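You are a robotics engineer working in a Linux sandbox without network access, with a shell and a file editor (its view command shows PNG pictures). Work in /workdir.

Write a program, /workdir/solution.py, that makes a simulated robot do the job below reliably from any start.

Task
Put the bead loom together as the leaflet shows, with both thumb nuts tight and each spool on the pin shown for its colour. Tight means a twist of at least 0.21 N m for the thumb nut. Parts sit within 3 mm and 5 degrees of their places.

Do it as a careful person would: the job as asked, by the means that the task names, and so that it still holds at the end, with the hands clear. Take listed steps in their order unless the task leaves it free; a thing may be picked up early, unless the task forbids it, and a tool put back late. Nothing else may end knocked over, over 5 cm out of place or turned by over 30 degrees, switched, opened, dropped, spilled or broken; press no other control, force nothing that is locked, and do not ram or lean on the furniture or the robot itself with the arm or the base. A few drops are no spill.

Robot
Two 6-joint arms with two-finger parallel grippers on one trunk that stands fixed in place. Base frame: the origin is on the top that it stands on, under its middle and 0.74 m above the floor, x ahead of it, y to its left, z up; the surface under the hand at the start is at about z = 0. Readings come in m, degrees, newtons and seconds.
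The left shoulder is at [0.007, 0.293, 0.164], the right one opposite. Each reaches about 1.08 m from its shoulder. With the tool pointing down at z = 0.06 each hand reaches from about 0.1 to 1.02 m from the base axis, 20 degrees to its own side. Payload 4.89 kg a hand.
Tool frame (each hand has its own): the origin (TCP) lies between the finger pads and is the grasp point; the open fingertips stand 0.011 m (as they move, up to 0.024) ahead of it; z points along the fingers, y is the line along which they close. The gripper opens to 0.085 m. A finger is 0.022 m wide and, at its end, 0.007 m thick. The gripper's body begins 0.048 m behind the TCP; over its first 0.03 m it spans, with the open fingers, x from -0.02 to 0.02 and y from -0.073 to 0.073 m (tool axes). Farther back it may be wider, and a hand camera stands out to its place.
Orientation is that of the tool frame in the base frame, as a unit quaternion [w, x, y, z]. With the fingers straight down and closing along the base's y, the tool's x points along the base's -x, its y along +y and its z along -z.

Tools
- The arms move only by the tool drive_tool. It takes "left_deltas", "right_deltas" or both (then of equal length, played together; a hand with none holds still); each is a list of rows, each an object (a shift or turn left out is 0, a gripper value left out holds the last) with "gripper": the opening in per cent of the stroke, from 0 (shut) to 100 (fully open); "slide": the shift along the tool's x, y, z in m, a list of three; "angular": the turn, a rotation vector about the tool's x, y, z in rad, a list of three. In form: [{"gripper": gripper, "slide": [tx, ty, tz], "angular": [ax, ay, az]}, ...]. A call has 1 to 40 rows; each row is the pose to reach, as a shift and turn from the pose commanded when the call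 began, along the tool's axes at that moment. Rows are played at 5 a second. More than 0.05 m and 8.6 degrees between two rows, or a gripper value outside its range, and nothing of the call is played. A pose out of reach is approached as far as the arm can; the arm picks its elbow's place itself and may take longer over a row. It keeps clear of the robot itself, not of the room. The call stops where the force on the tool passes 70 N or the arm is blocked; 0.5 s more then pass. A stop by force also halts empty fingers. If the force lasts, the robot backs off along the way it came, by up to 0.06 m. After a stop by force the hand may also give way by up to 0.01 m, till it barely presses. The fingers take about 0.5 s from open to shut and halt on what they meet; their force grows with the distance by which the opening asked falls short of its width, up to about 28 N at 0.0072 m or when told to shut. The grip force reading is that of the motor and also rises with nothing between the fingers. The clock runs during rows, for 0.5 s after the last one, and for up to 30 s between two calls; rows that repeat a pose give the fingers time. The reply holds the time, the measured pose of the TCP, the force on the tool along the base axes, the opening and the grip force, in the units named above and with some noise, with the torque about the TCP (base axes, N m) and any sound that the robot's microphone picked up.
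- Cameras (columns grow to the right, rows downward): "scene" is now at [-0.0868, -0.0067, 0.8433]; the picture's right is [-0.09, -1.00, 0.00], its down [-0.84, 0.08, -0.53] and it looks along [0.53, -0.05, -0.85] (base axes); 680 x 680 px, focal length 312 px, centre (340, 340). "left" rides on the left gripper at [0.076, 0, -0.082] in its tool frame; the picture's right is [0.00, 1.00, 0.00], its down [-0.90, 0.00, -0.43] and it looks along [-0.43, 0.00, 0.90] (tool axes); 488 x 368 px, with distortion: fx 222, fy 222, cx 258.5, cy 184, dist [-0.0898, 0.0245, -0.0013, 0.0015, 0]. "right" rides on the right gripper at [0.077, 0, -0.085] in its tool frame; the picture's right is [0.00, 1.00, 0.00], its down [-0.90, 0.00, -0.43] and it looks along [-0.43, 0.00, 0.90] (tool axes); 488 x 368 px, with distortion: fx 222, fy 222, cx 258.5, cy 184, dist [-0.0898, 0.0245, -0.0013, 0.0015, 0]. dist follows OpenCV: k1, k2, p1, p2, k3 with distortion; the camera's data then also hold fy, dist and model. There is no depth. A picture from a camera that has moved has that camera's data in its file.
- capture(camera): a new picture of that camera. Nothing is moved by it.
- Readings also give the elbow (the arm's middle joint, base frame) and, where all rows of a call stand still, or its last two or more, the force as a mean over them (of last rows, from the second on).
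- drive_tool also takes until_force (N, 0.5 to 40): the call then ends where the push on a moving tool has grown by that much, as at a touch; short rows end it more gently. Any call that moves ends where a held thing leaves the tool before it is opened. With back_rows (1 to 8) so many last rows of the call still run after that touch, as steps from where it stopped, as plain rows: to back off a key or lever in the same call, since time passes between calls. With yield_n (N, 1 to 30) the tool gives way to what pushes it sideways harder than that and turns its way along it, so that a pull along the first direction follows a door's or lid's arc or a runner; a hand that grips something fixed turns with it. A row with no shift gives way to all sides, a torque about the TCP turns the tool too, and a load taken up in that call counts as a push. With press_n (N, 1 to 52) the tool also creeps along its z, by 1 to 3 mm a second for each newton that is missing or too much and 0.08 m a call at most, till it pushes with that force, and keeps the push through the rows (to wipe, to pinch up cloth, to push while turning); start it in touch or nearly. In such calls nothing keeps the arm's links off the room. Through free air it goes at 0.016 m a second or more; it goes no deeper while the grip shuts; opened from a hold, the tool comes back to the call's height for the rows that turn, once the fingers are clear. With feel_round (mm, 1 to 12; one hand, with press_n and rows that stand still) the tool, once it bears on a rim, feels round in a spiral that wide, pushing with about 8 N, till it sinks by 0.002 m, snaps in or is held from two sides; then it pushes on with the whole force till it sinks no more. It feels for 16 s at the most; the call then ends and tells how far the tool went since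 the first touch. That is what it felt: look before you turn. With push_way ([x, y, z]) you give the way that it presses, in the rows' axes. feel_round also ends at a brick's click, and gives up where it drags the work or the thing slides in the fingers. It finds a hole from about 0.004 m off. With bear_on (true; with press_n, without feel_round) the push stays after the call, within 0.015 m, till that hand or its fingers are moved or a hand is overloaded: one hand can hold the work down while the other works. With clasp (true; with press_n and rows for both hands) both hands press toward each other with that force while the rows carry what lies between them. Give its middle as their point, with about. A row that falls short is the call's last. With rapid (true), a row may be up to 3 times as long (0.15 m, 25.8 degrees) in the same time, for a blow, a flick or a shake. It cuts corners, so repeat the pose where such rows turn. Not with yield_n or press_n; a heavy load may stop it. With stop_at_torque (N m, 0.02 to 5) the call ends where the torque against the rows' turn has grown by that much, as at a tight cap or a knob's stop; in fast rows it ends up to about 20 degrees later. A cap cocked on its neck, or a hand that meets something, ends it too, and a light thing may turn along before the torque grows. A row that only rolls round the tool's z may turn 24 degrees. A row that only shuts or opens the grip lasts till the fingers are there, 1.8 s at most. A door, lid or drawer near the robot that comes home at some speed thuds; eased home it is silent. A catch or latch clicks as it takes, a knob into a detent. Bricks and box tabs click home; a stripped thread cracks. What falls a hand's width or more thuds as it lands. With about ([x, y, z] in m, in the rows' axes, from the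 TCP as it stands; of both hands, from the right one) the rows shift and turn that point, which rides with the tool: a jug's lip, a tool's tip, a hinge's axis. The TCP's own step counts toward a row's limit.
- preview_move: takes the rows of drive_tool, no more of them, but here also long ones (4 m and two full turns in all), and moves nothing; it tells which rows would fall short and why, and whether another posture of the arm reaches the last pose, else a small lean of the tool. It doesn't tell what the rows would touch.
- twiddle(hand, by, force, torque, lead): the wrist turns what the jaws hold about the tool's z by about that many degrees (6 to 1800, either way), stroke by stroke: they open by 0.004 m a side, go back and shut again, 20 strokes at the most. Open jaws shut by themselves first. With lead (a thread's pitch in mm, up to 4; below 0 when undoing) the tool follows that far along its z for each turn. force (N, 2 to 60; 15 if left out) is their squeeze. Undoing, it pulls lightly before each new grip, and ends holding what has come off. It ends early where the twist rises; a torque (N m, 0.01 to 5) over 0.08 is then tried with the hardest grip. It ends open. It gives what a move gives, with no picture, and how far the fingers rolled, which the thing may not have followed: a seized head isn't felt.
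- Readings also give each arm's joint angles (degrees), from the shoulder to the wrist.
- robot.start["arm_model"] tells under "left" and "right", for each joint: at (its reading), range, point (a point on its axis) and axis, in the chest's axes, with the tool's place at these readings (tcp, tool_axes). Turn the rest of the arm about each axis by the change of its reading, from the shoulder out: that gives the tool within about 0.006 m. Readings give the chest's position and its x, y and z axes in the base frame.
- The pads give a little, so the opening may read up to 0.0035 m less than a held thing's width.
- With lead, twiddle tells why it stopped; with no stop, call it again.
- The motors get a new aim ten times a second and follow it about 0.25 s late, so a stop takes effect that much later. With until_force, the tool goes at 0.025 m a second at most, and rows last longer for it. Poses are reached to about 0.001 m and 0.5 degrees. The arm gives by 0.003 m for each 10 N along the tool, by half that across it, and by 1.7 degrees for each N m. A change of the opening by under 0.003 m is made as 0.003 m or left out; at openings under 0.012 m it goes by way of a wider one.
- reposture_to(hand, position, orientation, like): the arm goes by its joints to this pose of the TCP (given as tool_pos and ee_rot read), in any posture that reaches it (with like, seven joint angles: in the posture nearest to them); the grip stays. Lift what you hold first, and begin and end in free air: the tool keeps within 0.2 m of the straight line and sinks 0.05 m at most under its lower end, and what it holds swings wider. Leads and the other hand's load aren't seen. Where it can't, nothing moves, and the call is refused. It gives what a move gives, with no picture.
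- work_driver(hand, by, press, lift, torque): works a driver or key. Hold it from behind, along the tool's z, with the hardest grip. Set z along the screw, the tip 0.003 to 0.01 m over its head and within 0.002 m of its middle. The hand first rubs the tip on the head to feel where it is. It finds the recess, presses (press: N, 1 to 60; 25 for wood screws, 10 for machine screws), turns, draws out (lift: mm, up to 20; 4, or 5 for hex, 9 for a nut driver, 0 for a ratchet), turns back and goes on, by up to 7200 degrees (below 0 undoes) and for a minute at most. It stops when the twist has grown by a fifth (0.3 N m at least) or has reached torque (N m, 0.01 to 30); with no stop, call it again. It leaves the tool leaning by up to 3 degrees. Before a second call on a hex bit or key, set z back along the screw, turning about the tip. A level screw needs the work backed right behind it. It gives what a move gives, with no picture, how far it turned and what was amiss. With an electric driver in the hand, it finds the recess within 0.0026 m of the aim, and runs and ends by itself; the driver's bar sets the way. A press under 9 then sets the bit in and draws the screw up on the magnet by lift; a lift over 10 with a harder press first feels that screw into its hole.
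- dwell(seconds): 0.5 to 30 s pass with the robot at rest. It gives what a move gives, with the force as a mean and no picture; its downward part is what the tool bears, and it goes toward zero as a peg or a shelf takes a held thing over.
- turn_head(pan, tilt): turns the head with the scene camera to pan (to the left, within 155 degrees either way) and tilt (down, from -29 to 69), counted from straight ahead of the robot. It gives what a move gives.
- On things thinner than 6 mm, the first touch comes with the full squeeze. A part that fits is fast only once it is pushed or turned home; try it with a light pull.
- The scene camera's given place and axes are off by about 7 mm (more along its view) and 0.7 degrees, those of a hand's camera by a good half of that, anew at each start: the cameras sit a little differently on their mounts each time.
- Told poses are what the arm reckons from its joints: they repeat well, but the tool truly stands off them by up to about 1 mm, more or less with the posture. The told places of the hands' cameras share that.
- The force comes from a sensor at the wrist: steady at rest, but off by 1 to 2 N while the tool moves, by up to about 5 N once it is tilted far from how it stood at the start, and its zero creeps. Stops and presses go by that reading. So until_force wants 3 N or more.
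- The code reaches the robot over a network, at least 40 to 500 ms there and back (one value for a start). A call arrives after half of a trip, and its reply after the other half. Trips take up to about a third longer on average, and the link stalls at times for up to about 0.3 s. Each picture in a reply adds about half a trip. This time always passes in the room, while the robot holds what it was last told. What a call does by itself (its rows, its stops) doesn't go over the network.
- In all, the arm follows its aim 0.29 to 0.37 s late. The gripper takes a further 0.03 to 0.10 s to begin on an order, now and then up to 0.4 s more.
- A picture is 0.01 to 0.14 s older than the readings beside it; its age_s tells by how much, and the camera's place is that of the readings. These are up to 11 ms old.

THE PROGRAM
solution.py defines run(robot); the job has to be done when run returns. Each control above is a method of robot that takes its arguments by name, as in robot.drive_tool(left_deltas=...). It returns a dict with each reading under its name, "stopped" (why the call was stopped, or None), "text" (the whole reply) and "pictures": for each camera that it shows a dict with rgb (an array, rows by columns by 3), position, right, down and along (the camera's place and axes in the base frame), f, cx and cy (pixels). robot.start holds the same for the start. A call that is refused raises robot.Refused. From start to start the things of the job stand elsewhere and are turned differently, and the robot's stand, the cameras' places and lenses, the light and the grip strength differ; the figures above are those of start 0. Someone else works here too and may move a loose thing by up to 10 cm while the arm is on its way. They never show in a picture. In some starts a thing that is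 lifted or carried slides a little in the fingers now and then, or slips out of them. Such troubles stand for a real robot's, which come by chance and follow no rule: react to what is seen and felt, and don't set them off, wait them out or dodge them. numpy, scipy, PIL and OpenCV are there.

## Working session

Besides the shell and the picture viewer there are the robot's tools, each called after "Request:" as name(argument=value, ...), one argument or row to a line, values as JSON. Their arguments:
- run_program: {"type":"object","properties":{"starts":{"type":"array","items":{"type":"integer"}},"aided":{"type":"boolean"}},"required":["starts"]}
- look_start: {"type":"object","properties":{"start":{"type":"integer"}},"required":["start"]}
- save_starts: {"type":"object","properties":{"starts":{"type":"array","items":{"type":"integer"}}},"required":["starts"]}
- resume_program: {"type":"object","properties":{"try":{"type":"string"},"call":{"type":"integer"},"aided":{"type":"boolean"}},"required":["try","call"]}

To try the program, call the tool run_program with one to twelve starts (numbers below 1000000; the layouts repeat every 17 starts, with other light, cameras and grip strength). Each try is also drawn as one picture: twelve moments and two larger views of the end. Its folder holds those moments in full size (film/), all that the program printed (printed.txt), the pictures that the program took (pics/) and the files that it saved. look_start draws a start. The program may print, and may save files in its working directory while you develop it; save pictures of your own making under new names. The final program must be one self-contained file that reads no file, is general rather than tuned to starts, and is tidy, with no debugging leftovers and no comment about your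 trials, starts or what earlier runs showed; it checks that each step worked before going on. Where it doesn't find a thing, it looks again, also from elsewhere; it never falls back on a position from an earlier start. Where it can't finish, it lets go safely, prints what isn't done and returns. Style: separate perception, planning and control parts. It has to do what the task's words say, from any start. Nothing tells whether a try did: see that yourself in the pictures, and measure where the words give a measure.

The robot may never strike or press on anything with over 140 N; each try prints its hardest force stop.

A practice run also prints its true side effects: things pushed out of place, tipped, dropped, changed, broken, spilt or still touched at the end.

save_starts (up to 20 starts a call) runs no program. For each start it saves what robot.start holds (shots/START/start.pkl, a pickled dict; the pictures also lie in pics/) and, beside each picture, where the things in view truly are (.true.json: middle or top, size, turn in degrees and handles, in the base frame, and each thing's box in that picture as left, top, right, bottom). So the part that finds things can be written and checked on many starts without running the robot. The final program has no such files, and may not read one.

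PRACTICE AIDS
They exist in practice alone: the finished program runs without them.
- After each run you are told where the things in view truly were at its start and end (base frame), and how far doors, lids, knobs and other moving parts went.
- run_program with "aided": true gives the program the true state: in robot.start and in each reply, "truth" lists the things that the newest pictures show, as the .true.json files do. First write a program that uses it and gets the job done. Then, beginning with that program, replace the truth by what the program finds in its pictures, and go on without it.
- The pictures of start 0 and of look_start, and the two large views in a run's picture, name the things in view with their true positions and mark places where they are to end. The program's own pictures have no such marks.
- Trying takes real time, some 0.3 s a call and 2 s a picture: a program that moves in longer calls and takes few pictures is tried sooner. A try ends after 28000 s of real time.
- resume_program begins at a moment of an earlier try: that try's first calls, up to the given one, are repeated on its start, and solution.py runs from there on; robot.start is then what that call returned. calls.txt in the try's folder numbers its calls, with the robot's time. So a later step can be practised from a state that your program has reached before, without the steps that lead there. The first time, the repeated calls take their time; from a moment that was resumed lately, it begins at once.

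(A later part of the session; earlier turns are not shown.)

```bash
cd /workdir; cat src/d_search.py
```

```text
# ======================================================================================================
# Perception: searching the pictures for things
# ======================================================================================================

CELL = 4 * MM
CHART = np.stack(np.meshgrid(np.arange(0.0, 0.68, CELL), np.arange(-0.64, 0.64, CELL), indexing="ij"), -1)
KIT = ("frame", "frame", "red", "blue", "dish", "roller", "roller", "comb", "comb", "nut", "nut")
# The telltale material of each kind of part, the size of its patch, and how many such patches are worth a closer look.
MARKS = {"frame": ("walnut", 0.085, 3), "nut": ("black", 0.028, 4), "roller": ("black", 0.022, 8), "comb": ("brass", 0.05, 4),
         "red": ("red", 0.03, 3), "blue": ("blue", 0.03, 4), "dish": ("china", 0.045, 4)}
SPOOL_DRAWINGS = ((-0.05, 0.134), (-0.095, 0.052))
LYING = spread((8, 8, 0.1), (0.05, 0.05, 4))
SETTLING = spread((5, 5, 3), (12, 12, 10))
NUDGED = spread((2, 2, 0.2), (0.05, 0.05, 1))
PLAY = spread((0.7, 0.7, 0.3), (0.2, 0.2, 1))


def in_work_area(points):
    x, y = points[..., 0], np.abs(points[..., 1])
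    return (x > 0.05) & (x < 0.6) & (y < 0.58) & (np.hypot(x - 0.06, y - 0.42) > 0.09) & (np.hypot(x, y) > 0.11)


def relief(bodies):
    """The height of what lies uppermost in each cell of the chart, with rims and thin things left out."""
    sky = np.array([0.3, 0.0, 30.0])
    rays = unit(np.dstack([CHART, np.zeros(CHART.shape[:2])]).reshape(-1, 3) - sky)
    heights = sky[2] + cast(sky, rays, [body for body in bodies if body.kind != "leaflet"])[0] * rays[:, 2]
    return cv2.erode(np.maximum(heights, 0).reshape(CHART.shape[:2]), np.ones((3, 3)))


def cell_of(points):
    index = np.clip(np.round((points[..., :2] - CHART[0, 0]) / CELL), 0, np.subtract(CHART.shape[:2], 1)).astype(int)
    return index[..., 0], index[..., 1]


class Survey:
    """A view at half size, beside what it should show if only the known bodies were there."""

    def __init__(self, view, known):
        height, width = view.image.shape[:2]
        self.view, self.size = view, (height // 2, width // 2)
        self.rays = view.rays(np.stack(np.meshgrid(np.arange(0.5, width, 2), np.arange(0.5, height, 2)), -1))
        self.tints = tint(cv2.resize(view.image, self.size[::-1], interpolation=cv2.INTER_AREA))
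        self.range, self.material = np.full(self.size, 99.0, np.float32), np.zeros(self.size, np.uint8)
        self.add(list(known) + view.blockers)
        self.inside = in_work_area(view.pose[:3, 3] + self.range[..., None] * self.rays.reshape(*self.size, 3))

    def add(self, bodies):
        reach, material, _ = (a.reshape(self.size) for a in cast(self.view.pose[:3, 3], self.rays, bodies))
        self.material, self.range = np.where(reach < self.range, material, self.material), np.minimum(reach, self.range)

    def shows(self, *names):
        """Where one of these materials is expected, give or take a pixel."""
        return cv2.dilate(np.isin(self.material, [MATERIALS.index(n) for n in names]).astype(np.uint8), np.ones((3, 3))) > 0

    def likelihoods(self):
        """The log-likelihood of each material, with the colour cast and the shadows taken out."""
        off = self.tints - TINTS[self.material]
        ground = self.inside & (self.material <= MATERIALS.index("pine"))
        colour_cast = np.median(off[ground], 0) if ground.any() else np.zeros(3, np.float32)
        off -= colour_cast
        plain = (ground & (np.linalg.norm(off[..., 1:], axis=2) < 0.25)).astype(np.float32)
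        around = cv2.GaussianBlur(off[..., 0] * plain, (0, 0), 12) / (cv2.GaussianBlur(plain, (0, 0), 12) + 1e-4)
        light = np.clip(128 + 100 * np.where(plain > 0, off[..., 0], around), 0, 255).astype(np.uint8)
        even = self.tints - colour_cast
        even[..., 0] -= (cv2.medianBlur(light, 35) - 128.0) / 100

        def likelihood(mean, scatter):
            return -5.5 * np.log1p(np.sum(((even - np.float32(mean)) / np.float32(scatter)) ** 2, -1) / 8) - np.log(np.prod(scatter))

        return np.stack([np.max([likelihood(*look) for look in {LOOKS[name], GLOSSY_LOOKS[name]}], 0) for name in MATERIALS], -1)

    def evidence(self):
        """For each pixel and material, from -1 to 1, whether that material explains it better than the known bodies do."""
        expected = np.stack([self.shows(name) for name in MATERIALS], -1)
        gain = np.tanh((self.likelihoods - np.where(expected, self.likelihoods, -99).max(-1, keepdims=True)) / 4)
        return gain * ~self.shows("robot", "paper")[..., None]

    def cells(self, points):
        """The pixels that show the points, as an index, and whether each point is in plain sight."""
        pixels = self.view.project(points)
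        column, row = np.moveaxis(np.clip((pixels + 0.5) / 2, 0, np.array(self.size[::-1]) - 1).astype(int), -1, 0)
        unhidden = np.linalg.norm(points - self.view.pose[:3, 3], axis=-1) < self.range[row, column] + 8 * MM
        return (row, column), self.view.contains(pixels, 1) & unhidden


def chart(surveys, images, height):
    """The mean of the images as seen from above, on a level at that height; not-a-number pixels are left out."""
    total, count = np.zeros(CHART.shape[:2], np.float32), np.full(CHART.shape[:2], 0.5, np.float32)
    for survey, image in zip(surveys, images):
        index, seen = survey.cells(np.dstack([CHART, np.full(CHART.shape[:2], height)]))
        seen &= np.isfinite(image[index])
        total, count = total + np.where(seen, image[index], 0), count + seen
    return (total / count).astype(np.float32)


def best_rectangle(values, size, yaws, allowed):
    """The flat pose at which a rectangle's rim best parts high values inside it from low ones outside."""
    half = int(np.hypot(*size) / 2 / CELL) + 6
    offsets = np.stack(np.meshgrid(*[np.arange(-half, half + 1) * CELL] * 2, indexing="ij"), -1)
    best = -np.inf, None
    for yaw in yaws:
        beyond = np.max(np.abs(offsets @ turn(Z, yaw)[:2, :2]) - np.divide(size, 2), -1)
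        inner, outer = (beyond < 0) & (beyond > -0.02), (beyond > 0) & (beyond < 0.012)
        scores = cv2.filter2D(values, -1, inner / inner.sum() - outer / outer.sum(), borderType=cv2.BORDER_CONSTANT)
        index = np.unravel_index(np.argmax(np.where(allowed, scores, -np.inf)), scores.shape)
        best = max(best, (scores[index], flat_pose(*CHART[index], 0, yaw)), key=lambda entry: entry[0])
    return best[1]


def colourfulness(survey):
    """From -1 for the grey table to 1 for wood."""
    warmth = survey.tints[..., 1] + survey.tints[..., 2]
    grey = np.percentile(warmth[survey.inside & (survey.material == 0)], 20)
    return np.clip((warmth - grey - 0.2) / 0.12, -1, 1)


def find_boards(surveys):
    wood = chart(surveys, map(colourfulness, surveys), BOARD_TOP * MM)
    return [Body("board", best_rectangle(wood, (0.24, 0.22), range(45, 135, 3), side * CHART[..., 1] > 0.15))
            for side in (1, -1)]


def find_bed(surveys, boards):
    """The bed's outline; which way round it lies is still open."""
    wood = chart(surveys, map(colourfulness, surveys), BED_TOP * MM)
    wood[relief(boards) > MM] = -0.5
    return Body("bed", best_rectangle(wood, (0.344, 0.12), range(0, 180, 3), in_work_area(CHART)))


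def on_leaflet(across, up):
    """Points of the leaflet's printed face: across from its middle towards the viewer's right, and up from its foot."""
    across, up = np.broadcast_arrays(across, up)
    return np.stack([0.5 * up, -across, 6.5 * MM + 0.865 * up], -1)


def find_leaflet(surveys):
    """The leaflet, by its white margin along the foot and up both sides."""
    along, up = np.linspace(-0.2, 0.2, 16), np.linspace(0.01, 0.12, 16)
    inside = np.array([on_leaflet(along, 0.004), on_leaflet(-0.205, up), on_leaflet(0.205, up)])
    outside = np.array([on_leaflet(along, -0.007), on_leaflet(-0.217, up), on_leaflet(0.217, up)])
    shifts = np.stack(np.meshgrid(np.arange(0.3, 0.62, CELL), np.arange(-0.2, 0.2, 1.5 * CELL), [0.0]), -1).reshape(-1, 1, 1, 3)
    best = -np.inf, None
    for yaw in range(-6, 7, 2):
        total, count = 0.0, 4.0
        for survey in surveys:
            if survey.view.contains(survey.view.project(np.array([0.45, 0.0, 0.0]))):
                (inner, inner_seen), (outer, outer_seen) = (survey.cells(carry(turn(Z, yaw), p) + shifts) for p in (inside, outside))
                step = np.tanh((survey.tints[..., 0][inner] - survey.tints[..., 0][outer]) / 0.06)
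                step = np.where(colourfulness(survey)[inner] < 0.9, step, np.minimum(step, 0))
                total, count = total + np.sum(step * inner_seen * outer_seen, 2), count + np.sum(inner_seen & outer_seen, 2)
        scores = (total / count) @ (2, 1, 1)
        best = max(best, (scores.max(), flat_pose(*shifts[scores.argmax(), 0, 0], yaw)), key=lambda entry: entry[0])
    return Body("leaflet", best[1])


def read_spool_order(views, leaflet):
    """The spools' colours from left to right, with the dish in front, as the leaflet draws them; None if unclear."""
    vote = 0.0
    for view, (across, up) in itertools.product(views, SPOOL_DRAWINGS):
        grid = np.meshgrid(across + np.arange(-0.03, 0.03, MM), up + np.arange(-0.012, 0.012, MM))
        points = carry(leaflet.pose, on_leaflet(*grid))
        eye, pixels = view.pose[:3, 3], view.project(points)
        if view.contains(pixels).all() and np.all(cast(eye, unit(points[::4, ::4].reshape(-1, 3) - eye), view.blockers)[2] < 0):
            redness = cv2.blur(tint(sample(view.image, pixels))[..., 2], (5, 5))
            if np.ptp(redness) > 0.6:
                vote += np.sign(grid[0].flat[redness.argmin()] - grid[0].flat[redness.argmax()])
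    return None if abs(vote) < 2 else ("red", "blue") if vote > 0 else ("blue", "red")


def turn_bed_right(views, bed, others):
    """Of the two ways round, keeps the one whose ring the pictures show."""
    def shown(pose):
        outlines = [Outline(view, Body("ring", pose), [bed.moved(pose), *others]) for view in views]
        for outline in outlines:
            outline.search(2.5)
        return support(outlines)[0]
    bed.pose = max((bed.pose, bed.pose @ turn(Z, 180)), key=shown)


def facing_points(body, eye):
    """Points spread evenly over the side of a body that faces the eye, their materials, and the area each stands for."""
    size = body.shape.bounds[1] - body.shape.bounds[0]
    spacing = np.sqrt(size @ np.roll(size, 1) / 200)
    ahead = unit(body.middle - eye)
    across = unit(np.cross(ahead, (0.6, 0.8, 0.0)))
    steps = np.arange(-body.radius, body.radius, spacing)
    targets = body.middle + steps[:, None, None] * across + steps[:, None] * np.cross(ahead, across)
    rays = unit(targets.reshape(-1, 3) - eye)
    reach, material, owner = cast(eye, rays, [body])
    return (eye + reach[:, None] * rays)[owner == 0], material[owner == 0], spacing ** 2


def weigh(body, shifts, surveys, evidence):
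    """For each shift of a body, the evidence summed over its visible area in all views; and the sum of its magnitude."""
    total, area = np.zeros(len(shifts)), np.zeros(len(shifts))
    for survey, gains in zip(surveys, evidence):
        if survey.view.contains(survey.view.project(body.middle), -25):
            points, material, share = facing_points(body, survey.view.pose[:3, 3])
            index, seen = survey.cells(points + shifts[:, None])
            votes = share * gains[(*index, material)] * seen
            total, area = total + votes.sum(1), area + np.abs(votes).sum(1)
    return total, area


def likely_places(kind, surveys, evidence, ground):
    """Places at which a blob of the kind's telltale material stands out, the clearest first."""
    name, size, count = MARKS[kind]
    material = MATERIALS.index(name)
    marks = [np.maximum(gains[..., material], 0) * np.exp((survey.likelihoods[..., material] - survey.likelihoods.max(-1)) / 3)
             for survey, gains in zip(surveys, evidence)]
    values = np.maximum(*(chart(surveys, marks, ground + height) for height in (0.006, 0.022)))
    values = cv2.GaussianBlur(values, (0, 0), size / 4 / CELL) - cv2.GaussianBlur(values, (0, 0), size / 1.5 / CELL)
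    values *= in_work_area(CHART)
    places, least = [], max(0.01, 0.2 * values.max())
    while len(places) < count and values.max() > least:
        places.append(CHART[np.unravel_index(np.argmax(values), values.shape)])
        values[np.linalg.norm(CHART - places[-1], axis=2) < size] = 0
    return places


def resting(kind, orientation, place, ground):
    """A body that lies turned like this on a level, with its middle over the place."""
    body = Body(kind, orientation)
    return body.moved(shift(*(place[:2] - body.middle[:2]), ground - body.bottom) @ orientation)


def guess_near(kind, place, way, surveys, evidence, ground):
    """The body near the place that lies this way and best explains the evidence, with its score."""
    steps = np.arange(-6, 7) * (Body(kind, np.eye(4)).radius / 9 if kind != "roller" else 2 * MM)
    grid = np.stack(np.meshgrid(steps, steps), -1).reshape(-1, 2)
    options = []
    for yaw in np.arange(0, way.yaw_span or 1, 8 if kind in ("roller", "comb") else 20):
        orientation = turn(Z, yaw) @ way.turn
        centre = place + (0.052 * orientation[:2, 1] if kind == "roller" else 0)
        body = resting(kind, orientation, centre, 0.0)
        skin = carry(body.pose, body.shape.skin[::5])
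        shifts = np.c_[grid, np.max(ground[cell_of(skin[:, :2] + grid[:, None])] - skin[:, 2], 1).clip(0)]
        totals, _ = weigh(body, shifts, surveys, evidence)
        options.append((totals.max() * (1 - way.doubt), body.moved(shift(*shifts[totals.argmax()]) @ body.pose), way))
    return max(options, key=lambda option: option[0])


def settle(body, views, known, reaches=(6, 4, 2.5, 1.5)):
    """Fits a loose body as lying level, or freely if that is clearly better. Returns the support."""
    fit(views, [loosened(body, LYING)], known, reaches=reaches)
    level = support(fit(views, [loosened(body, LYING)], known, reaches=reaches[-3:]))
    tilted = body.moved(body.pose)
    free = support(fit(views, [loosened(tilted, SETTLING)], [b for b in known if b is not body], reaches=reaches))
    if free[0] > level[0] + 0.08 and tilted.bottom > -3 * MM:
        body.pose = tilted.pose
        return free
    return level


def find_part(kind, surveys, known):
    """The part of that kind which best explains what the known bodies leave unexplained; None if there is none."""
    evidence, views = [survey.evidence() for survey in surveys], [survey.view for survey in surveys]
    ground = relief(known)
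    places = likely_places(kind, surveys, evidence, ground)
    best_merit, best = 0.0, None
    for ways in (RESTS[kind][:1], RESTS[kind][1:]):
        guesses = [guess_near(kind, place, way, surveys, evidence, ground) for place in places for way in ways]
        tried = []
        for score, body, way in sorted(guesses, key=lambda guess: -guess[0]):
            if score <= 0 or len(tried) == 5 or any(way is w and np.linalg.norm(body.middle - m) < 0.01 for m, w in tried):
                continue
            tried.append((body.middle, way))
            share, count = settle(body, views, known)
            (total,), (weight,) = weigh(body, np.zeros((1, 3)), surveys, evidence)
            merit = (share - way.doubt) * count / (count + 20)
            if total > 0.2 * weight and merit > max(best_merit, 0.42):
                best_merit, best = merit, body
            if best_merit > 0.78:
                break
        if best_merit > 0.66:
            break
    return best


def locate_held(body, view, tool, known):
    """Fits a part that the pads hold flat: it may have slid along them or turned between them. Returns whether it fits."""
    pads, slid = tool @ shift(0, 0, 0.012), body.moved(body.pose)
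    snug, count = support(fit([view], [loosened(body, spread((1.5, 0.4, 1.5), (0.4, 1.5, 0.4)), pads)], known))
    fit([view], [loosened(slid, spread((6, 0.4, 6), (0.4, 12, 0.4)), pads)], known, reaches=(20, 14, 9, 6))
    loose, _ = support(fit([view], [loosened(slid, spread((3, 0.4, 3), (0.4, 5, 0.4)), pads)], known))
    if loose > snug + 0.06:
        body.pose = slid.pose
    return max(snug, loose) > 0.35 or count < 30


def glance(body, views, known, reach=3):
    """The support for a body where it is believed to be, give or take a little."""
    trial = body.moved(body.pose)
    others = [b for b in known if b is not body]
    return support(fit(views, [loosened(trial, spread((2, 2, 1), 1))], others, reaches=(2 * reach, reach, 1.5)))


class Scene:
    """What is known to be where."""

    def __init__(self, views, mounts):
        surveys = [Survey(view, []) for view in views]
        self.boards, self.leaflet, self.parts, self.rails = find_boards(surveys), find_leaflet(surveys), [], []
        self.bed = find_bed(surveys, self.boards)
        fit(views, [loosened(b, LYING) for b in (*self.boards, self.bed)], self.visible, mounts, reaches=(12, 10, 6, 4))
        turn_bed_right(views, self.bed, self.boards)
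        fit(views, [loosened(self.leaflet, spread((10, 20, 0.1), (0.05, 0.05, 3)))], self.visible, reaches=(10, 6, 4))
        outlines = fit(views, [loosened(b, LYING) for b in self.visible], (), mounts, reaches=(4, 2.5, 1.5, 1.5))
        spool_order = read_spool_order(views, self.leaflet)
        self.sure = spool_order is not None and support([o for o in outlines if o.body is self.bed])[0] > 0.45
        self.steps = leaflet_steps(self.bed, spool_order or ())
        self.seats = [seat for step in self.steps for seat in step]

    @property
    def visible(self):
        return [self.bed, *self.boards, self.leaflet, *self.parts]

    @property
    def missing(self):
        kinds = list(KIT)
        for part in self.parts:
            kinds.remove(part.kind)
        return kinds

    def loose(self, kind):
        return [part for part in self.parts if part.kind == kind and all(seat.part is not part for seat in self.seats)]

    def search(self, views):
        """Looks for all parts whose place is unknown."""
        surveys = [Survey(view, self.visible) for view in views] if self.missing else []
        for kind in self.missing:
            part = find_part(kind, surveys, self.visible)
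            if part:
                self.parts.append(part)
                for survey in surveys:
                    survey.add([part])

    def note_rails(self):
        """A comb that stands on a board stands between two low rails, which stay when it is gone."""
        self.rails = [Body("rails", part.pose) for part in self.parts
                      if part.kind == "comb" and part.pose[2, 2] > 0.95 and part.bottom > 5 * MM]

    def reseat(self):
        """Lets the seated parts go along with the bed."""
        for seat in self.seats:
            if seat.part:
                seat.part.pose = seat.pose

    def track(self, views, seat, others=()):
        """Refits the bed with its frames as one, and then the frame that bears the seat. Returns whether they are there."""
        self.reseat()
        members = [self.bed] + [frame.part for frame in self.steps[0] if frame.part]
        loom, known = joined(members), [*self.visible, *others]
        share, count = support(fit(views, [loosened(loom, NUDGED)], [b for b in known if b not in members]))
        if share < 0.4 and count > 30:
            return False
        self.bed.pose = loom.pose
        self.reseat()
        if seat.host.kind == "frame":
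            fit(views, [loosened(seat.host.part, PLAY)], known, reaches=(2.5, 1.5, 1.5))
        return True

    def revise(self, views):
        """Forgets the parts that the views show to be gone, refits the others, searches anew and checks the seats."""
        share, count = glance(self.bed, views, self.visible)
        if count > 100 and share < 0.45:
            self.bed.pose = find_bed([Survey(view, [self.leaflet]) for view in views], self.boards).pose
            fit(views, [loosened(self.bed, LYING)], self.boards, reaches=(12, 10, 6, 4))
            turn_bed_right(views, self.bed, self.boards)
        fit(views, [loosened(self.bed, LYING)], self.visible)
        self.reseat()
        for part in list(self.parts):
            share, count = glance(part, views, self.visible)
            if count > 60 and share < 0.42:
                self.parts.remove(part)
            elif count > 60:
                settle(part, views, self.visible, reaches=(5, 3, 2, 1.5))
        self.search(views)
        for seat in self.seats:
            if seat.part and not (seat.host.part and seat.part in self.parts and seat.holds(seat.part)):
                seat.part, seat.done = None, False
            if seat.part is None and seat.host.part:
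                seat.part = next((part for part in self.loose(seat.kind) if seat.holds(part)), None)
```

```bash
cd /workdir; cat src/e_plan.py src/f_control.py
```

```text
# ======================================================================================================
# Planning: kinematics, clearance, routes and grasps
# ======================================================================================================

UPPER_ARM, FOREARM, WRIST_OFFSET, WRIST_BACK = 0.425, 0.392, 0.134, 0.242
ELBOW_LIMIT, SPIN_LIMIT = 159.0, 170.0
STROKE = 0.085
CAMERA_IN_TOOL = shift(0.0766, 0, -0.085) @ turn(Y, -25.5) @ turn(Z, 90)
STANDOFF, LIFT, HOVER, CRUISING = 0.045, 0.025, 0.016, 0.1
TIGHT, AMPLE, SELF_GAP = 0.0012, 0.005, 0.018

Grasp = namedtuple("Grasp", "tool width cost")
Hold = namedtuple("Hold", "cost body tool opening")
Transfer = namedtuple("Transfer", "cost grasp take put")


def balls(start, end, radius):
    """A link as a row of balls (x, y, z, radius)."""
    count = 2 + int(np.linalg.norm(np.subtract(end, start)) / 0.025)
    return np.linspace([*start, radius], [*end, radius], count)


def ball_gap(first, second):
    return float(np.min(np.linalg.norm(first[:, None, :3] - second[:, :3], axis=2) - first[:, 3:] - second[:, 3]))


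MAST = np.r_[balls((0, 0, 0), (0, 0, 0.12), 0.05), balls((-0.04, 0, 0.15), (-0.07, 0, 0.7), 0.03)]


class Chain:
    """The kinematics of one arm. A posture is the swing, reach and height of the wrist, and its three bends."""

    def __init__(self, shoulder):
        self.shoulder, self.inward = shoulder, -np.sign(shoulder[1])

    def posture(self, pose):
        wrist = carry(pose, (0, 0, -WRIST_BACK)) - self.shoulder
        reach = np.sqrt(max(wrist[0] ** 2 + wrist[1] ** 2 - WRIST_OFFSET ** 2, 0))
        swing = heading(wrist) - heading((reach, self.inward * WRIST_OFFSET))
        bends = Rotation.from_matrix((turn(Z, -swing) @ pose @ turn(Y, 180))[:3, :3]).as_euler("YXZ", degrees=True)
        return np.r_[swing, reach, wrist[2], bends]

    def pose(self, posture):
        swing, reach, height, pitch, roll, spin = posture
        wrist = shift(*self.shoulder) @ turn(Z, swing) @ shift(reach, self.inward * WRIST_OFFSET, height)
        return wrist @ turn(Y, pitch) @ turn(X, roll) @ turn(Z, spin) @ turn(Y, 180) @ shift(0, 0, WRIST_BACK)

    def links(self, pose):
        """The balls of the base with the upper arm, and of the forearm with the wrist; None if out of reach."""
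        swing, reach, height, pitch, _, spin = self.posture(pose)
        across = self.inward * Y
        wrist = np.array([reach, self.inward * WRIST_OFFSET, height])
        corner = wrist - 0.1 * turn(Y, pitch)[:3, 0]
        span = np.hypot(corner[0], corner[2])
        cosine = (span ** 2 - UPPER_ARM ** 2 - FOREARM ** 2) / (2 * UPPER_ARM * FOREARM)
        if not np.cos(np.radians(ELBOW_LIMIT)) < cosine < 0.95 or abs(spin) > SPIN_LIMIT or reach < 0.06:
            return None
        lean = np.arctan2(corner[0], corner[2]) - np.arctan2(FOREARM * np.sqrt(1 - cosine ** 2), UPPER_ARM + FOREARM * cosine)
        elbow = UPPER_ARM * np.array([np.sin(lean), 0, np.cos(lean)])
        plane = shift(*self.shoulder) @ turn(Z, swing)
        flange = carry(inverse(plane) @ pose, (0, 0, -0.16))
        inner = np.r_[balls(-0.16 * Z, 0.02 * Z, 0.062), balls(0.04 * across, 0.158 * across, 0.06),
                      balls(0.138 * across, elbow + 0.138 * across, 0.052)]
        outer = np.r_[balls((elbow + corner - 0.12 * across) / 2, corner - 0.127 * across, 0.04),
                      balls(corner - 0.14 * across, corner, 0.04), balls(corner, wrist, 0.04), balls(wrist, flange, 0.04)]
        return [np.c_[carry(plane, part[:, :3]), part[:, 3]] for part in (inner, outer)]


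def line_of_poses(start, end, step=0.035, swing=7.5):
    """Evenly spaced poses on the straight way from start (left out) to end."""
    change = difference(start, end)
    count = int(np.ceil(max(np.linalg.norm(change[:3]) / step, np.degrees(np.linalg.norm(change[3:])) / swing, 1e-6)))
    return [nudged(start, change * k / count) for k in range(1, count + 1)]


class Space:
    """What one arm has to keep clear of: things, the robot itself, and the limits of the work area."""

    def __init__(self, chain, things, other_arm, limits):
        self.chain, self.things, self.limits = chain, things, limits
        self.fixed = np.concatenate([MAST, *other_arm])

    def without(self, *bodies):
        return Space(self.chain, [t for t in self.things if t not in bodies], [self.fixed[len(MAST):]], self.limits)

    def room(self, body, limit):
        """The gap between a body and the things or the table."""
        limit = min(limit, body.bottom)
        for thing in self.things:
            limit = body.gap(thing, limit)
        return limit

    def elbow_room(self, pose, carried, limit=0.05):
        """The least gap round the arm's links, and between the robot and the bodies that the arm carries."""
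        links = self.chain.links(pose)
        if links is None:
            return -1.0
        inner, outer = links
        robot = np.r_[inner, self.fixed]
        ends = np.r_[outer, np.c_[carry(pose, [(0, 0, 0), (0.09, 0, -0.11)]), (0.03, 0.02)]]
        limit = min(limit, ball_gap(outer, robot), ball_gap(inner, self.fixed),
                    np.min(self.limits[1] - ends[:, :3] - ends[:, 3:]), np.min(ends[:, :3] - ends[:, 3:] - self.limits[0]))
        for body in carried:
            limit = body.shape.gap(carry(inverse(body.pose), robot[:, :3]), limit, robot[:, 3])
        for thing in self.things:
            limit = thing.shape.gap(carry(inverse(thing.pose), outer[:, :3]), limit, outer[:, 3])
        return limit

    def route(self, start, goal, opening, load=None):
        """Three legs of poses, up, across and down, that lead from start to goal; None if there are none.

        The load is a held body, with its pose in the tool frame. Longer ways stay above any loose part, wherever it may be.
        """
        headroom = 0.014 if load else 0.028

        def carried(pose):
            return [hand_at(pose, opening)] + ([load.moved(pose @ load.pose)] if load else [])

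        def gaps(pose):
            bodies = carried(pose)
            return np.array([min(self.room(body, headroom) for body in bodies), self.elbow_room(pose, bodies, 0.03)])

        def clear(poses, needed):
            return all(np.all(gaps(pose) >= needed - MM) for pose in poses[1::3] + poses[::3] + poses[2::3])

        at_start, at_goal = gaps(start), gaps(goal)
        bend_room = np.clip(min(at_start[1], at_goal[1]), 0.008, SELF_GAP + 0.003)
        first, last = self.chain.posture(start), self.chain.posture(goal)
        shares = np.linspace(0, 1, int(max(np.abs(last - first)[[0, 3, 4, 5]].max() / 10, distance(start, goal) / 0.02)) + 2)
        cramped = [np.linalg.norm((pose[:3, 3] - self.chain.shoulder)[:2]) < 0.25 for pose in (start, goal)]
        choices = itertools.product(np.arange(0, 0.25, 0.015), (0, -0.04, 0.04, -0.08, 0.08, 0.14), (0, 0.03, 0.06)[:1 + 2 * any(cramped)])
        lowest = min(start[2, 3], goal[2, 3])
        if np.linalg.norm((goal - start)[:2, 3]) > 0.03:
            lowest = max(lowest, *(CRUISING + pose[2, 3] - body.bottom for pose in (start, goal) for body in carried(pose)))
        for lift, bend, outward in sorted(choices, key=lambda choice: np.abs(choice) @ (1, 1.5, 0.5)):
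            floor = lowest + lift
            if floor > 0.31:
                continue
            postures = first + shares[:, None] * (last - first)
            postures[:, 1] += bend * np.sin(np.pi * shares) + outward * np.interp(shares, (0, 1), cramped)
            across = [self.chain.pose(posture) for posture in postures]
            for pose, share in zip(across, shares):
                pose[2, 3] = max(floor, start[2, 3] + share * (goal[2, 3] - start[2, 3]))
            up, down = line_of_poses(start, across[0], 0.015), line_of_poses(across[-1], goal, 0.015)
            if (clear(across, np.array([headroom, bend_room])) and clear(up, np.minimum(at_start, (1, bend_room)))
                    and clear(down, np.minimum(at_goal, (1, bend_room)))):
                return up, across, down
        return None

    def viewpoint(self, target, span, yaw):
        """A free pose from which the camera looks at the target, from about that side; None if there is none."""
        for change, pitch in itertools.product((0, 25, -25, 50, -50), (-8, 8)):
            pose = looking_at(target, span, yaw + change, pitch)
            hand = hand_at(pose, STROKE)
            if self.room(hand, 0.03) >= 0.03 and self.elbow_room(pose, [hand], 0.03) >= 0.03:
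                return pose
        return None

    def hold(self, body, grasp, rise):
        """The hand at a grasp of the body, with room to come, to go, and to rise with it; None if it has no such room."""
        tool = body.pose @ grasp.tool
        stops = tool, withdrawn(tool, STANDOFF), raised(tool, rise)
        if any(self.chain.links(pose) is None for pose in stops):
            return None
        shut = min(self.room(hand_at(pose, grasp.width), AMPLE) for pose in (tool, raised(tool, rise / 2)))
        if shut < TIGHT:
            return None
        options = []
        for margin in (0.008, 0.005, 0.003):
            opening = min(grasp.width + 2 * margin, STROKE)
            gap = min(self.room(hand_at(withdrawn(tool, back), opening), shut) for back in (0, 0.02, STANDOFF))
            options.append((min(gap, 0.7 * margin), gap, opening))
            if gap >= shut:
                break
        _, gap, opening = max(options)
        if gap < TIGHT:
            return None
        bend_room = min(self.elbow_room(pose, [hand_at(pose, opening)], 0.034) for pose in stops)
        if bend_room < SELF_GAP:
            return None
        cost = 5 * (1 - gap / AMPLE) ** 2 + 12 * (1 - bend_room / 0.034) ** 2 + 0.4 * (self.chain.posture(tool)[5] / SPIN_LIMIT) ** 2
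        return Hold(cost + lean_cost(tool), body, tool, opening)

    def best_hold(self, body, grasp, rise, budget, shunned=()):
        """The cheapest hold, if one is within the budget, among the turns under which the body looks the same."""
        poses = body.pose @ np.array(SYMMETRIES[body.kind])
        costs, best = lean_cost(poses @ grasp.tool), None
        for index in np.argsort(costs):
            if costs[index] + 0.3 > budget:
                break
            hold = self.hold(body.moved(poses[index]), grasp, rise)
            if hold:
                cost = hold.cost + 3 * sum(np.linalg.norm(difference(pose, hold.tool) / spread(12, 25)) < 1 for pose in shunned)
                if cost < budget:
                    budget, best = cost, hold._replace(cost=cost)
        return best


def looking_at(target, span, yaw, pitch):
    pose = hand_pose((0, 0, 0), yaw, pitch)
    return shift(*(target - carry(pose @ CAMERA_IN_TOOL, span * Z))) @ pose


def lean_cost(tools):
    lean = np.degrees(np.arccos(np.clip(-tools[..., 2, 2], -1, 1)))
    return np.where(lean < 62, (lean / 25) ** 2, np.inf)


def pinches(centre, axis, width, bites, cost=0.0):
    """The grasps that close along an axis of a part, from all round; a bite is how far the tips pass the centre."""
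    across = shift(*np.multiply(centre, MM)) @ inverse(rest(axis, 0, 0).turn) @ turn(X, 90)
    return [Grasp(across @ spin @ flip @ shift(0, 0, bite * MM - tip_reach(width * MM)), width * MM, cost + 0.35 * rank)
            for spin in spins(Y, 15) for flip in spins(Z, 180) for rank, bite in enumerate(bites)]


SPOOL_GRASPS = pinches((0, 0, 0), Y, 27, (12, 5, -2))
GRASPS = {
    "frame": [grasp for side in (-1, 1) for grasp in (pinches((7, 38 * side, 54), Y, 12, (11, 4))
                                                      + pinches((30, 37 * side, 50), Y, 10, (9,), 0.9)
                                                      + pinches((24, 37 * side, 35), X, 52, (10,), 5))],
    "nut": pinches((0, 0, 11), Y, 27.6, (5, 2, -1)),
    "roller": pinches((0, 0, 0), X, 22, (6, 3)) + [grasp for end in (-1, 1) for grasp in (
        pinches((0, 14 * end, 0), X, 22, (6, 3), 0.6) + pinches((0, 57 * end, 0), X, 23, (6, 3), 3))],
    "comb": (pinches((0, 0, 18), X, 5.6, (5, 1)) + pinches((0, -12, 18), X, 5.6, (5,), 0.6)
             + pinches((0, 12, 18), X, 5.6, (5,), 0.6) + pinches((0, 0, 15), Y, 83, (4, 0.5, -3, -6), 4)),
    "red": SPOOL_GRASPS, "blue": SPOOL_GRASPS, "dish": pinches((0, 0, 10), Y, 47.7, (0, -3, -6))}


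@functools.lru_cache(maxsize=None)
def fits_hand(kind, number):
    """Whether nothing but the pads meets the part in one of its grasps."""
    grasp = GRASPS[kind][number]
    return hand_at(grasp.tool, min(grasp.width + 0.008, STROKE)).gap(Body(kind, np.eye(4)), 0.002) > 0.0008


def plan_transfer(space, part, pose, rise, shunned):
    """The best way to take the part and to set it down at the pose from that far above; None if there is none."""
    space, goal, symmetries = space.without(part), part.moved(pose), np.array(SYMMETRIES[part.kind])
    least = [[lean_cost(body.pose @ symmetries @ grasp.tool).min() for body in (part, goal)] for grasp in GRASPS[part.kind]]
    bounds = np.sum(least, 1) + [grasp.cost for grasp in GRASPS[part.kind]]
    budget, best = 25.0, None
    for number in np.argsort(bounds):
        grasp = GRASPS[part.kind][number]
        if bounds[number] + 0.3 > budget:
            break
        if fits_hand(part.kind, number):
            take = space.best_hold(part, grasp, LIFT, budget - grasp.cost - least[number][1], shunned)
            put = take and space.best_hold(goal, grasp, rise, budget - grasp.cost - take.cost)
            if put:
                budget = grasp.cost + take.cost + put.cost
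                best = Transfer(budget, grasp, take, put)
    return best


def free_spots(things, near):
    """Roomy places on the bare table, the best first."""
    taken = (relief(things) > MM) | ~in_work_area(CHART) | (np.abs(CHART[..., 1]) > 0.3)
    taken |= CHART[..., 0] > min(thing.pose[0, 3] for thing in things if thing.kind == "leaflet")
    merit = np.minimum(CELL * cv2.distanceTransform((~taken).astype(np.uint8), cv2.DIST_L2, 5), 0.065)
    merit = np.where(merit > 0.03, merit - 0.08 * np.linalg.norm(CHART - near[:2], axis=2), -np.inf)
    spots = []
    while len(spots) < 4 and np.isfinite(merit.max()):
        spots.append(CHART[np.unravel_index(np.argmax(merit), merit.shape)])
        merit[np.linalg.norm(CHART - spots[-1], axis=2) < 0.08] = -np.inf
    return spots


def stopovers(body, things):
    """Seats on the table in which to lay a part so as to take it afresh: upright if may be, else on its side."""
    ways = RESTS[body.kind][:1] + ([rest(X, 360, 0)] if body.pose[2, 2] < -0.3 else [])
    return [Seat(body.kind, body.kind, None, resting(body.kind, turn(Z, yaw) @ way.turn, spot, 0.0).pose)
            for way in ways for spot in free_spots(things, body.middle) for yaw in range(0, way.yaw_span or 1, 90)]


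# ======================================================================================================
# Control: the robot and its arms
# ======================================================================================================

class Mishap(Exception):
    """Something did not go as planned; the step can be tried afresh after a look at the given place."""

    def __init__(self, what, place=None):
        super().__init__(what)
        self.place = place


class Link:
    """The robot and its latest readings."""

    def __init__(self, robot):
        self.robot, self.readings = robot, dict(robot.start)

    def call(self, name, **arguments):
        try:
            reply = getattr(self.robot, name)(**arguments)
        except self.robot.Refused as refusal:
            raise Mishap(f"the robot refused a call: {refusal}") from refusal
        if name not in ("capture", "preview_move"):
            self.readings.update(reply)
        return reply


def thinned(start, poses, step, swing):
    """As few of the poses as keep the steps between them within a length and an angle."""
    kept, last = [], start
    for pose, following in zip(poses, poses[1:] + [None]):
        if following is None or len(line_of_poses(last, following, step, swing)) > 1:
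            kept, last = kept + line_of_poses(last, pose, step, swing), pose
    return kept


def mismatch(a, b):
    """The distance between two poses, with a radian counted as 0.1 m."""
    return float(np.linalg.norm(difference(a, b) * (1, 1, 1, 0.1, 0.1, 0.1)))


class Arm:
    """One arm with its gripper and camera. Its load is the part that it holds, with its pose in the tool frame."""

    def __init__(self, link, side):
        self.link, self.side, self.mount = link, side, Mount()
        shoulder = np.add(link.readings["chest position"], link.readings["arm_model"][side]["point"][0])
        self.chain, self.aim, self.load, self.grip_width = Chain(shoulder), self.pose, None, 0.0
        self.outward = -self.chain.inward
        self.park = hand_pose((0.36, 0.38 * self.outward, 0.28))

    def reading(self, name):
        return self.link.readings[f"{self.side}_{name}"]

    @property
    def pose(self):
        pose = shift(*self.reading("tool_pos"))
        pose[:3, :3] = Rotation.from_quat(np.roll(self.reading("ee_rot"), -1)).as_matrix()
        return pose

    @property
    def opening(self):
        return self.reading("opening")

    @property
    def hand(self):
        return hand_at(self.pose, self.opening)

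    @property
    def shoulder(self):
        swing = self.chain.posture(self.pose)[0]
        return Body("shoulder", flat_pose(*self.chain.shoulder[:2], 0, swing + 90 + 90 * self.outward))

    @property
    def held(self):
        return self.load.moved(self.pose @ self.load.pose)

    @property
    def holding(self):
        return self.load is not None and abs(self.opening - self.grip_width) < min(0.005, 0.7 * self.grip_width)

    def rows(self, poses, opening=None):
        gripper = {} if opening is None else {"gripper": float(np.clip(100 * opening / STROKE, 0, 100))}
        steps = [np.zeros(6)]
        for pose in poses:
            step = difference(self.aim, pose)
            if np.linalg.norm(step[3:] - steps[-1][3:]) > np.pi:
                step[3:] -= 2 * np.pi * unit(step[3:])
            steps.append(step)
        return {f"{self.side}_deltas": [{"slide": step[:3].tolist(), "angular": step[3:].tolist(), **gripper} for step in steps[1:]]}

    def play(self, poses, opening=None, **options):
        """Drives through the poses and keeps track of the commanded one. Returns why it was stopped, if it was."""
        for first in range(0, len(poses), 40):
            way = poses[first:first + 40]
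            stopped = self.link.call("drive_tool", **self.rows(way, opening), **options)["stopped"]
            aim, reached = way[-1], self.pose
            if stopped:
                fine = [p for a, b in zip([self.aim] + way, way) for p in [a] + line_of_poses(a, b, 0.2 * MM, 0.2)]
                aim = min(fine, key=lambda pose: mismatch(pose, reached))
            if "press_n" in options:
                aim = aim @ shift(0, 0, difference(aim, reached)[2])
            astray = mismatch(aim, reached) > 5 * MM
            self.aim = reached if astray else aim
            if stopped or astray:
                return stopped or "fell short"
        return None

    def move(self, poses, opening=None, **options):
        """Drives through poses in free air."""
        stopped = self.play(poses, opening, **options)
        if stopped:
            raise Mishap(f"the {self.side} arm was stopped: {stopped}", self.pose[:3, 3])

    def slide(self, pose, opening=None, step=0.03):
        self.move(line_of_poses(self.aim, pose, step) + [pose], opening)

    def follow(self, legs, opening=None):
        """Drives along a route, halting at its corners; briskly where the hand is empty."""
        pace = (0.035, 7.5) if self.load else (0.06, 18)
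        poses = [self.aim]
        for leg in legs:
            if mismatch(poses[-1], leg[-1]) > 0.1 * MM:
                poses += thinned(poses[-1], leg, *pace) + [leg[-1]]
        self.move(poses[1:] + [poses[-1]], opening, rapid=not self.load)

    def allowing_for_sag(self, pose):
        """What to command so as to reach the pose, if the arm goes on missing its aim as it does now."""
        return pose @ inverse(self.pose) @ self.aim

    def feel_to(self, pose, force, step):
        """Goes straight to a pose, unless it meets that force on the way. Returns by how much it fell short."""
        self.play(line_of_poses(self.aim, self.allowing_for_sag(pose), step), until_force=force)
        return distance(self.pose, pose)

    def feel_round(self):
        """Presses straight down and feels round in a spiral till the load sinks in."""
        self.link.call("drive_tool", **self.rows([self.aim] * 2), press_n=5, feel_round=4, push_way=(-self.aim[2, :3]).tolist())
        self.aim = self.pose

    def grip(self, opening):
        self.link.call("drive_tool", **{f"{self.side}_deltas": [{"gripper": float(np.clip(100 * opening / STROKE, 0, 100))}]})

    def reaches(self, poses):
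        """Whether the robot itself finds the way through the poses open."""
        reply = self.link.call("preview_move", **self.rows(thinned(self.aim, poses, 0.08, 30)[:40]))
        return not any("fall short" in key for key in reply)

    def look(self, blockers):
        picture = self.link.call("capture", camera=self.side)["pictures"][self.side]
        return View(picture, self.mount, [self.hand, *blockers])
```

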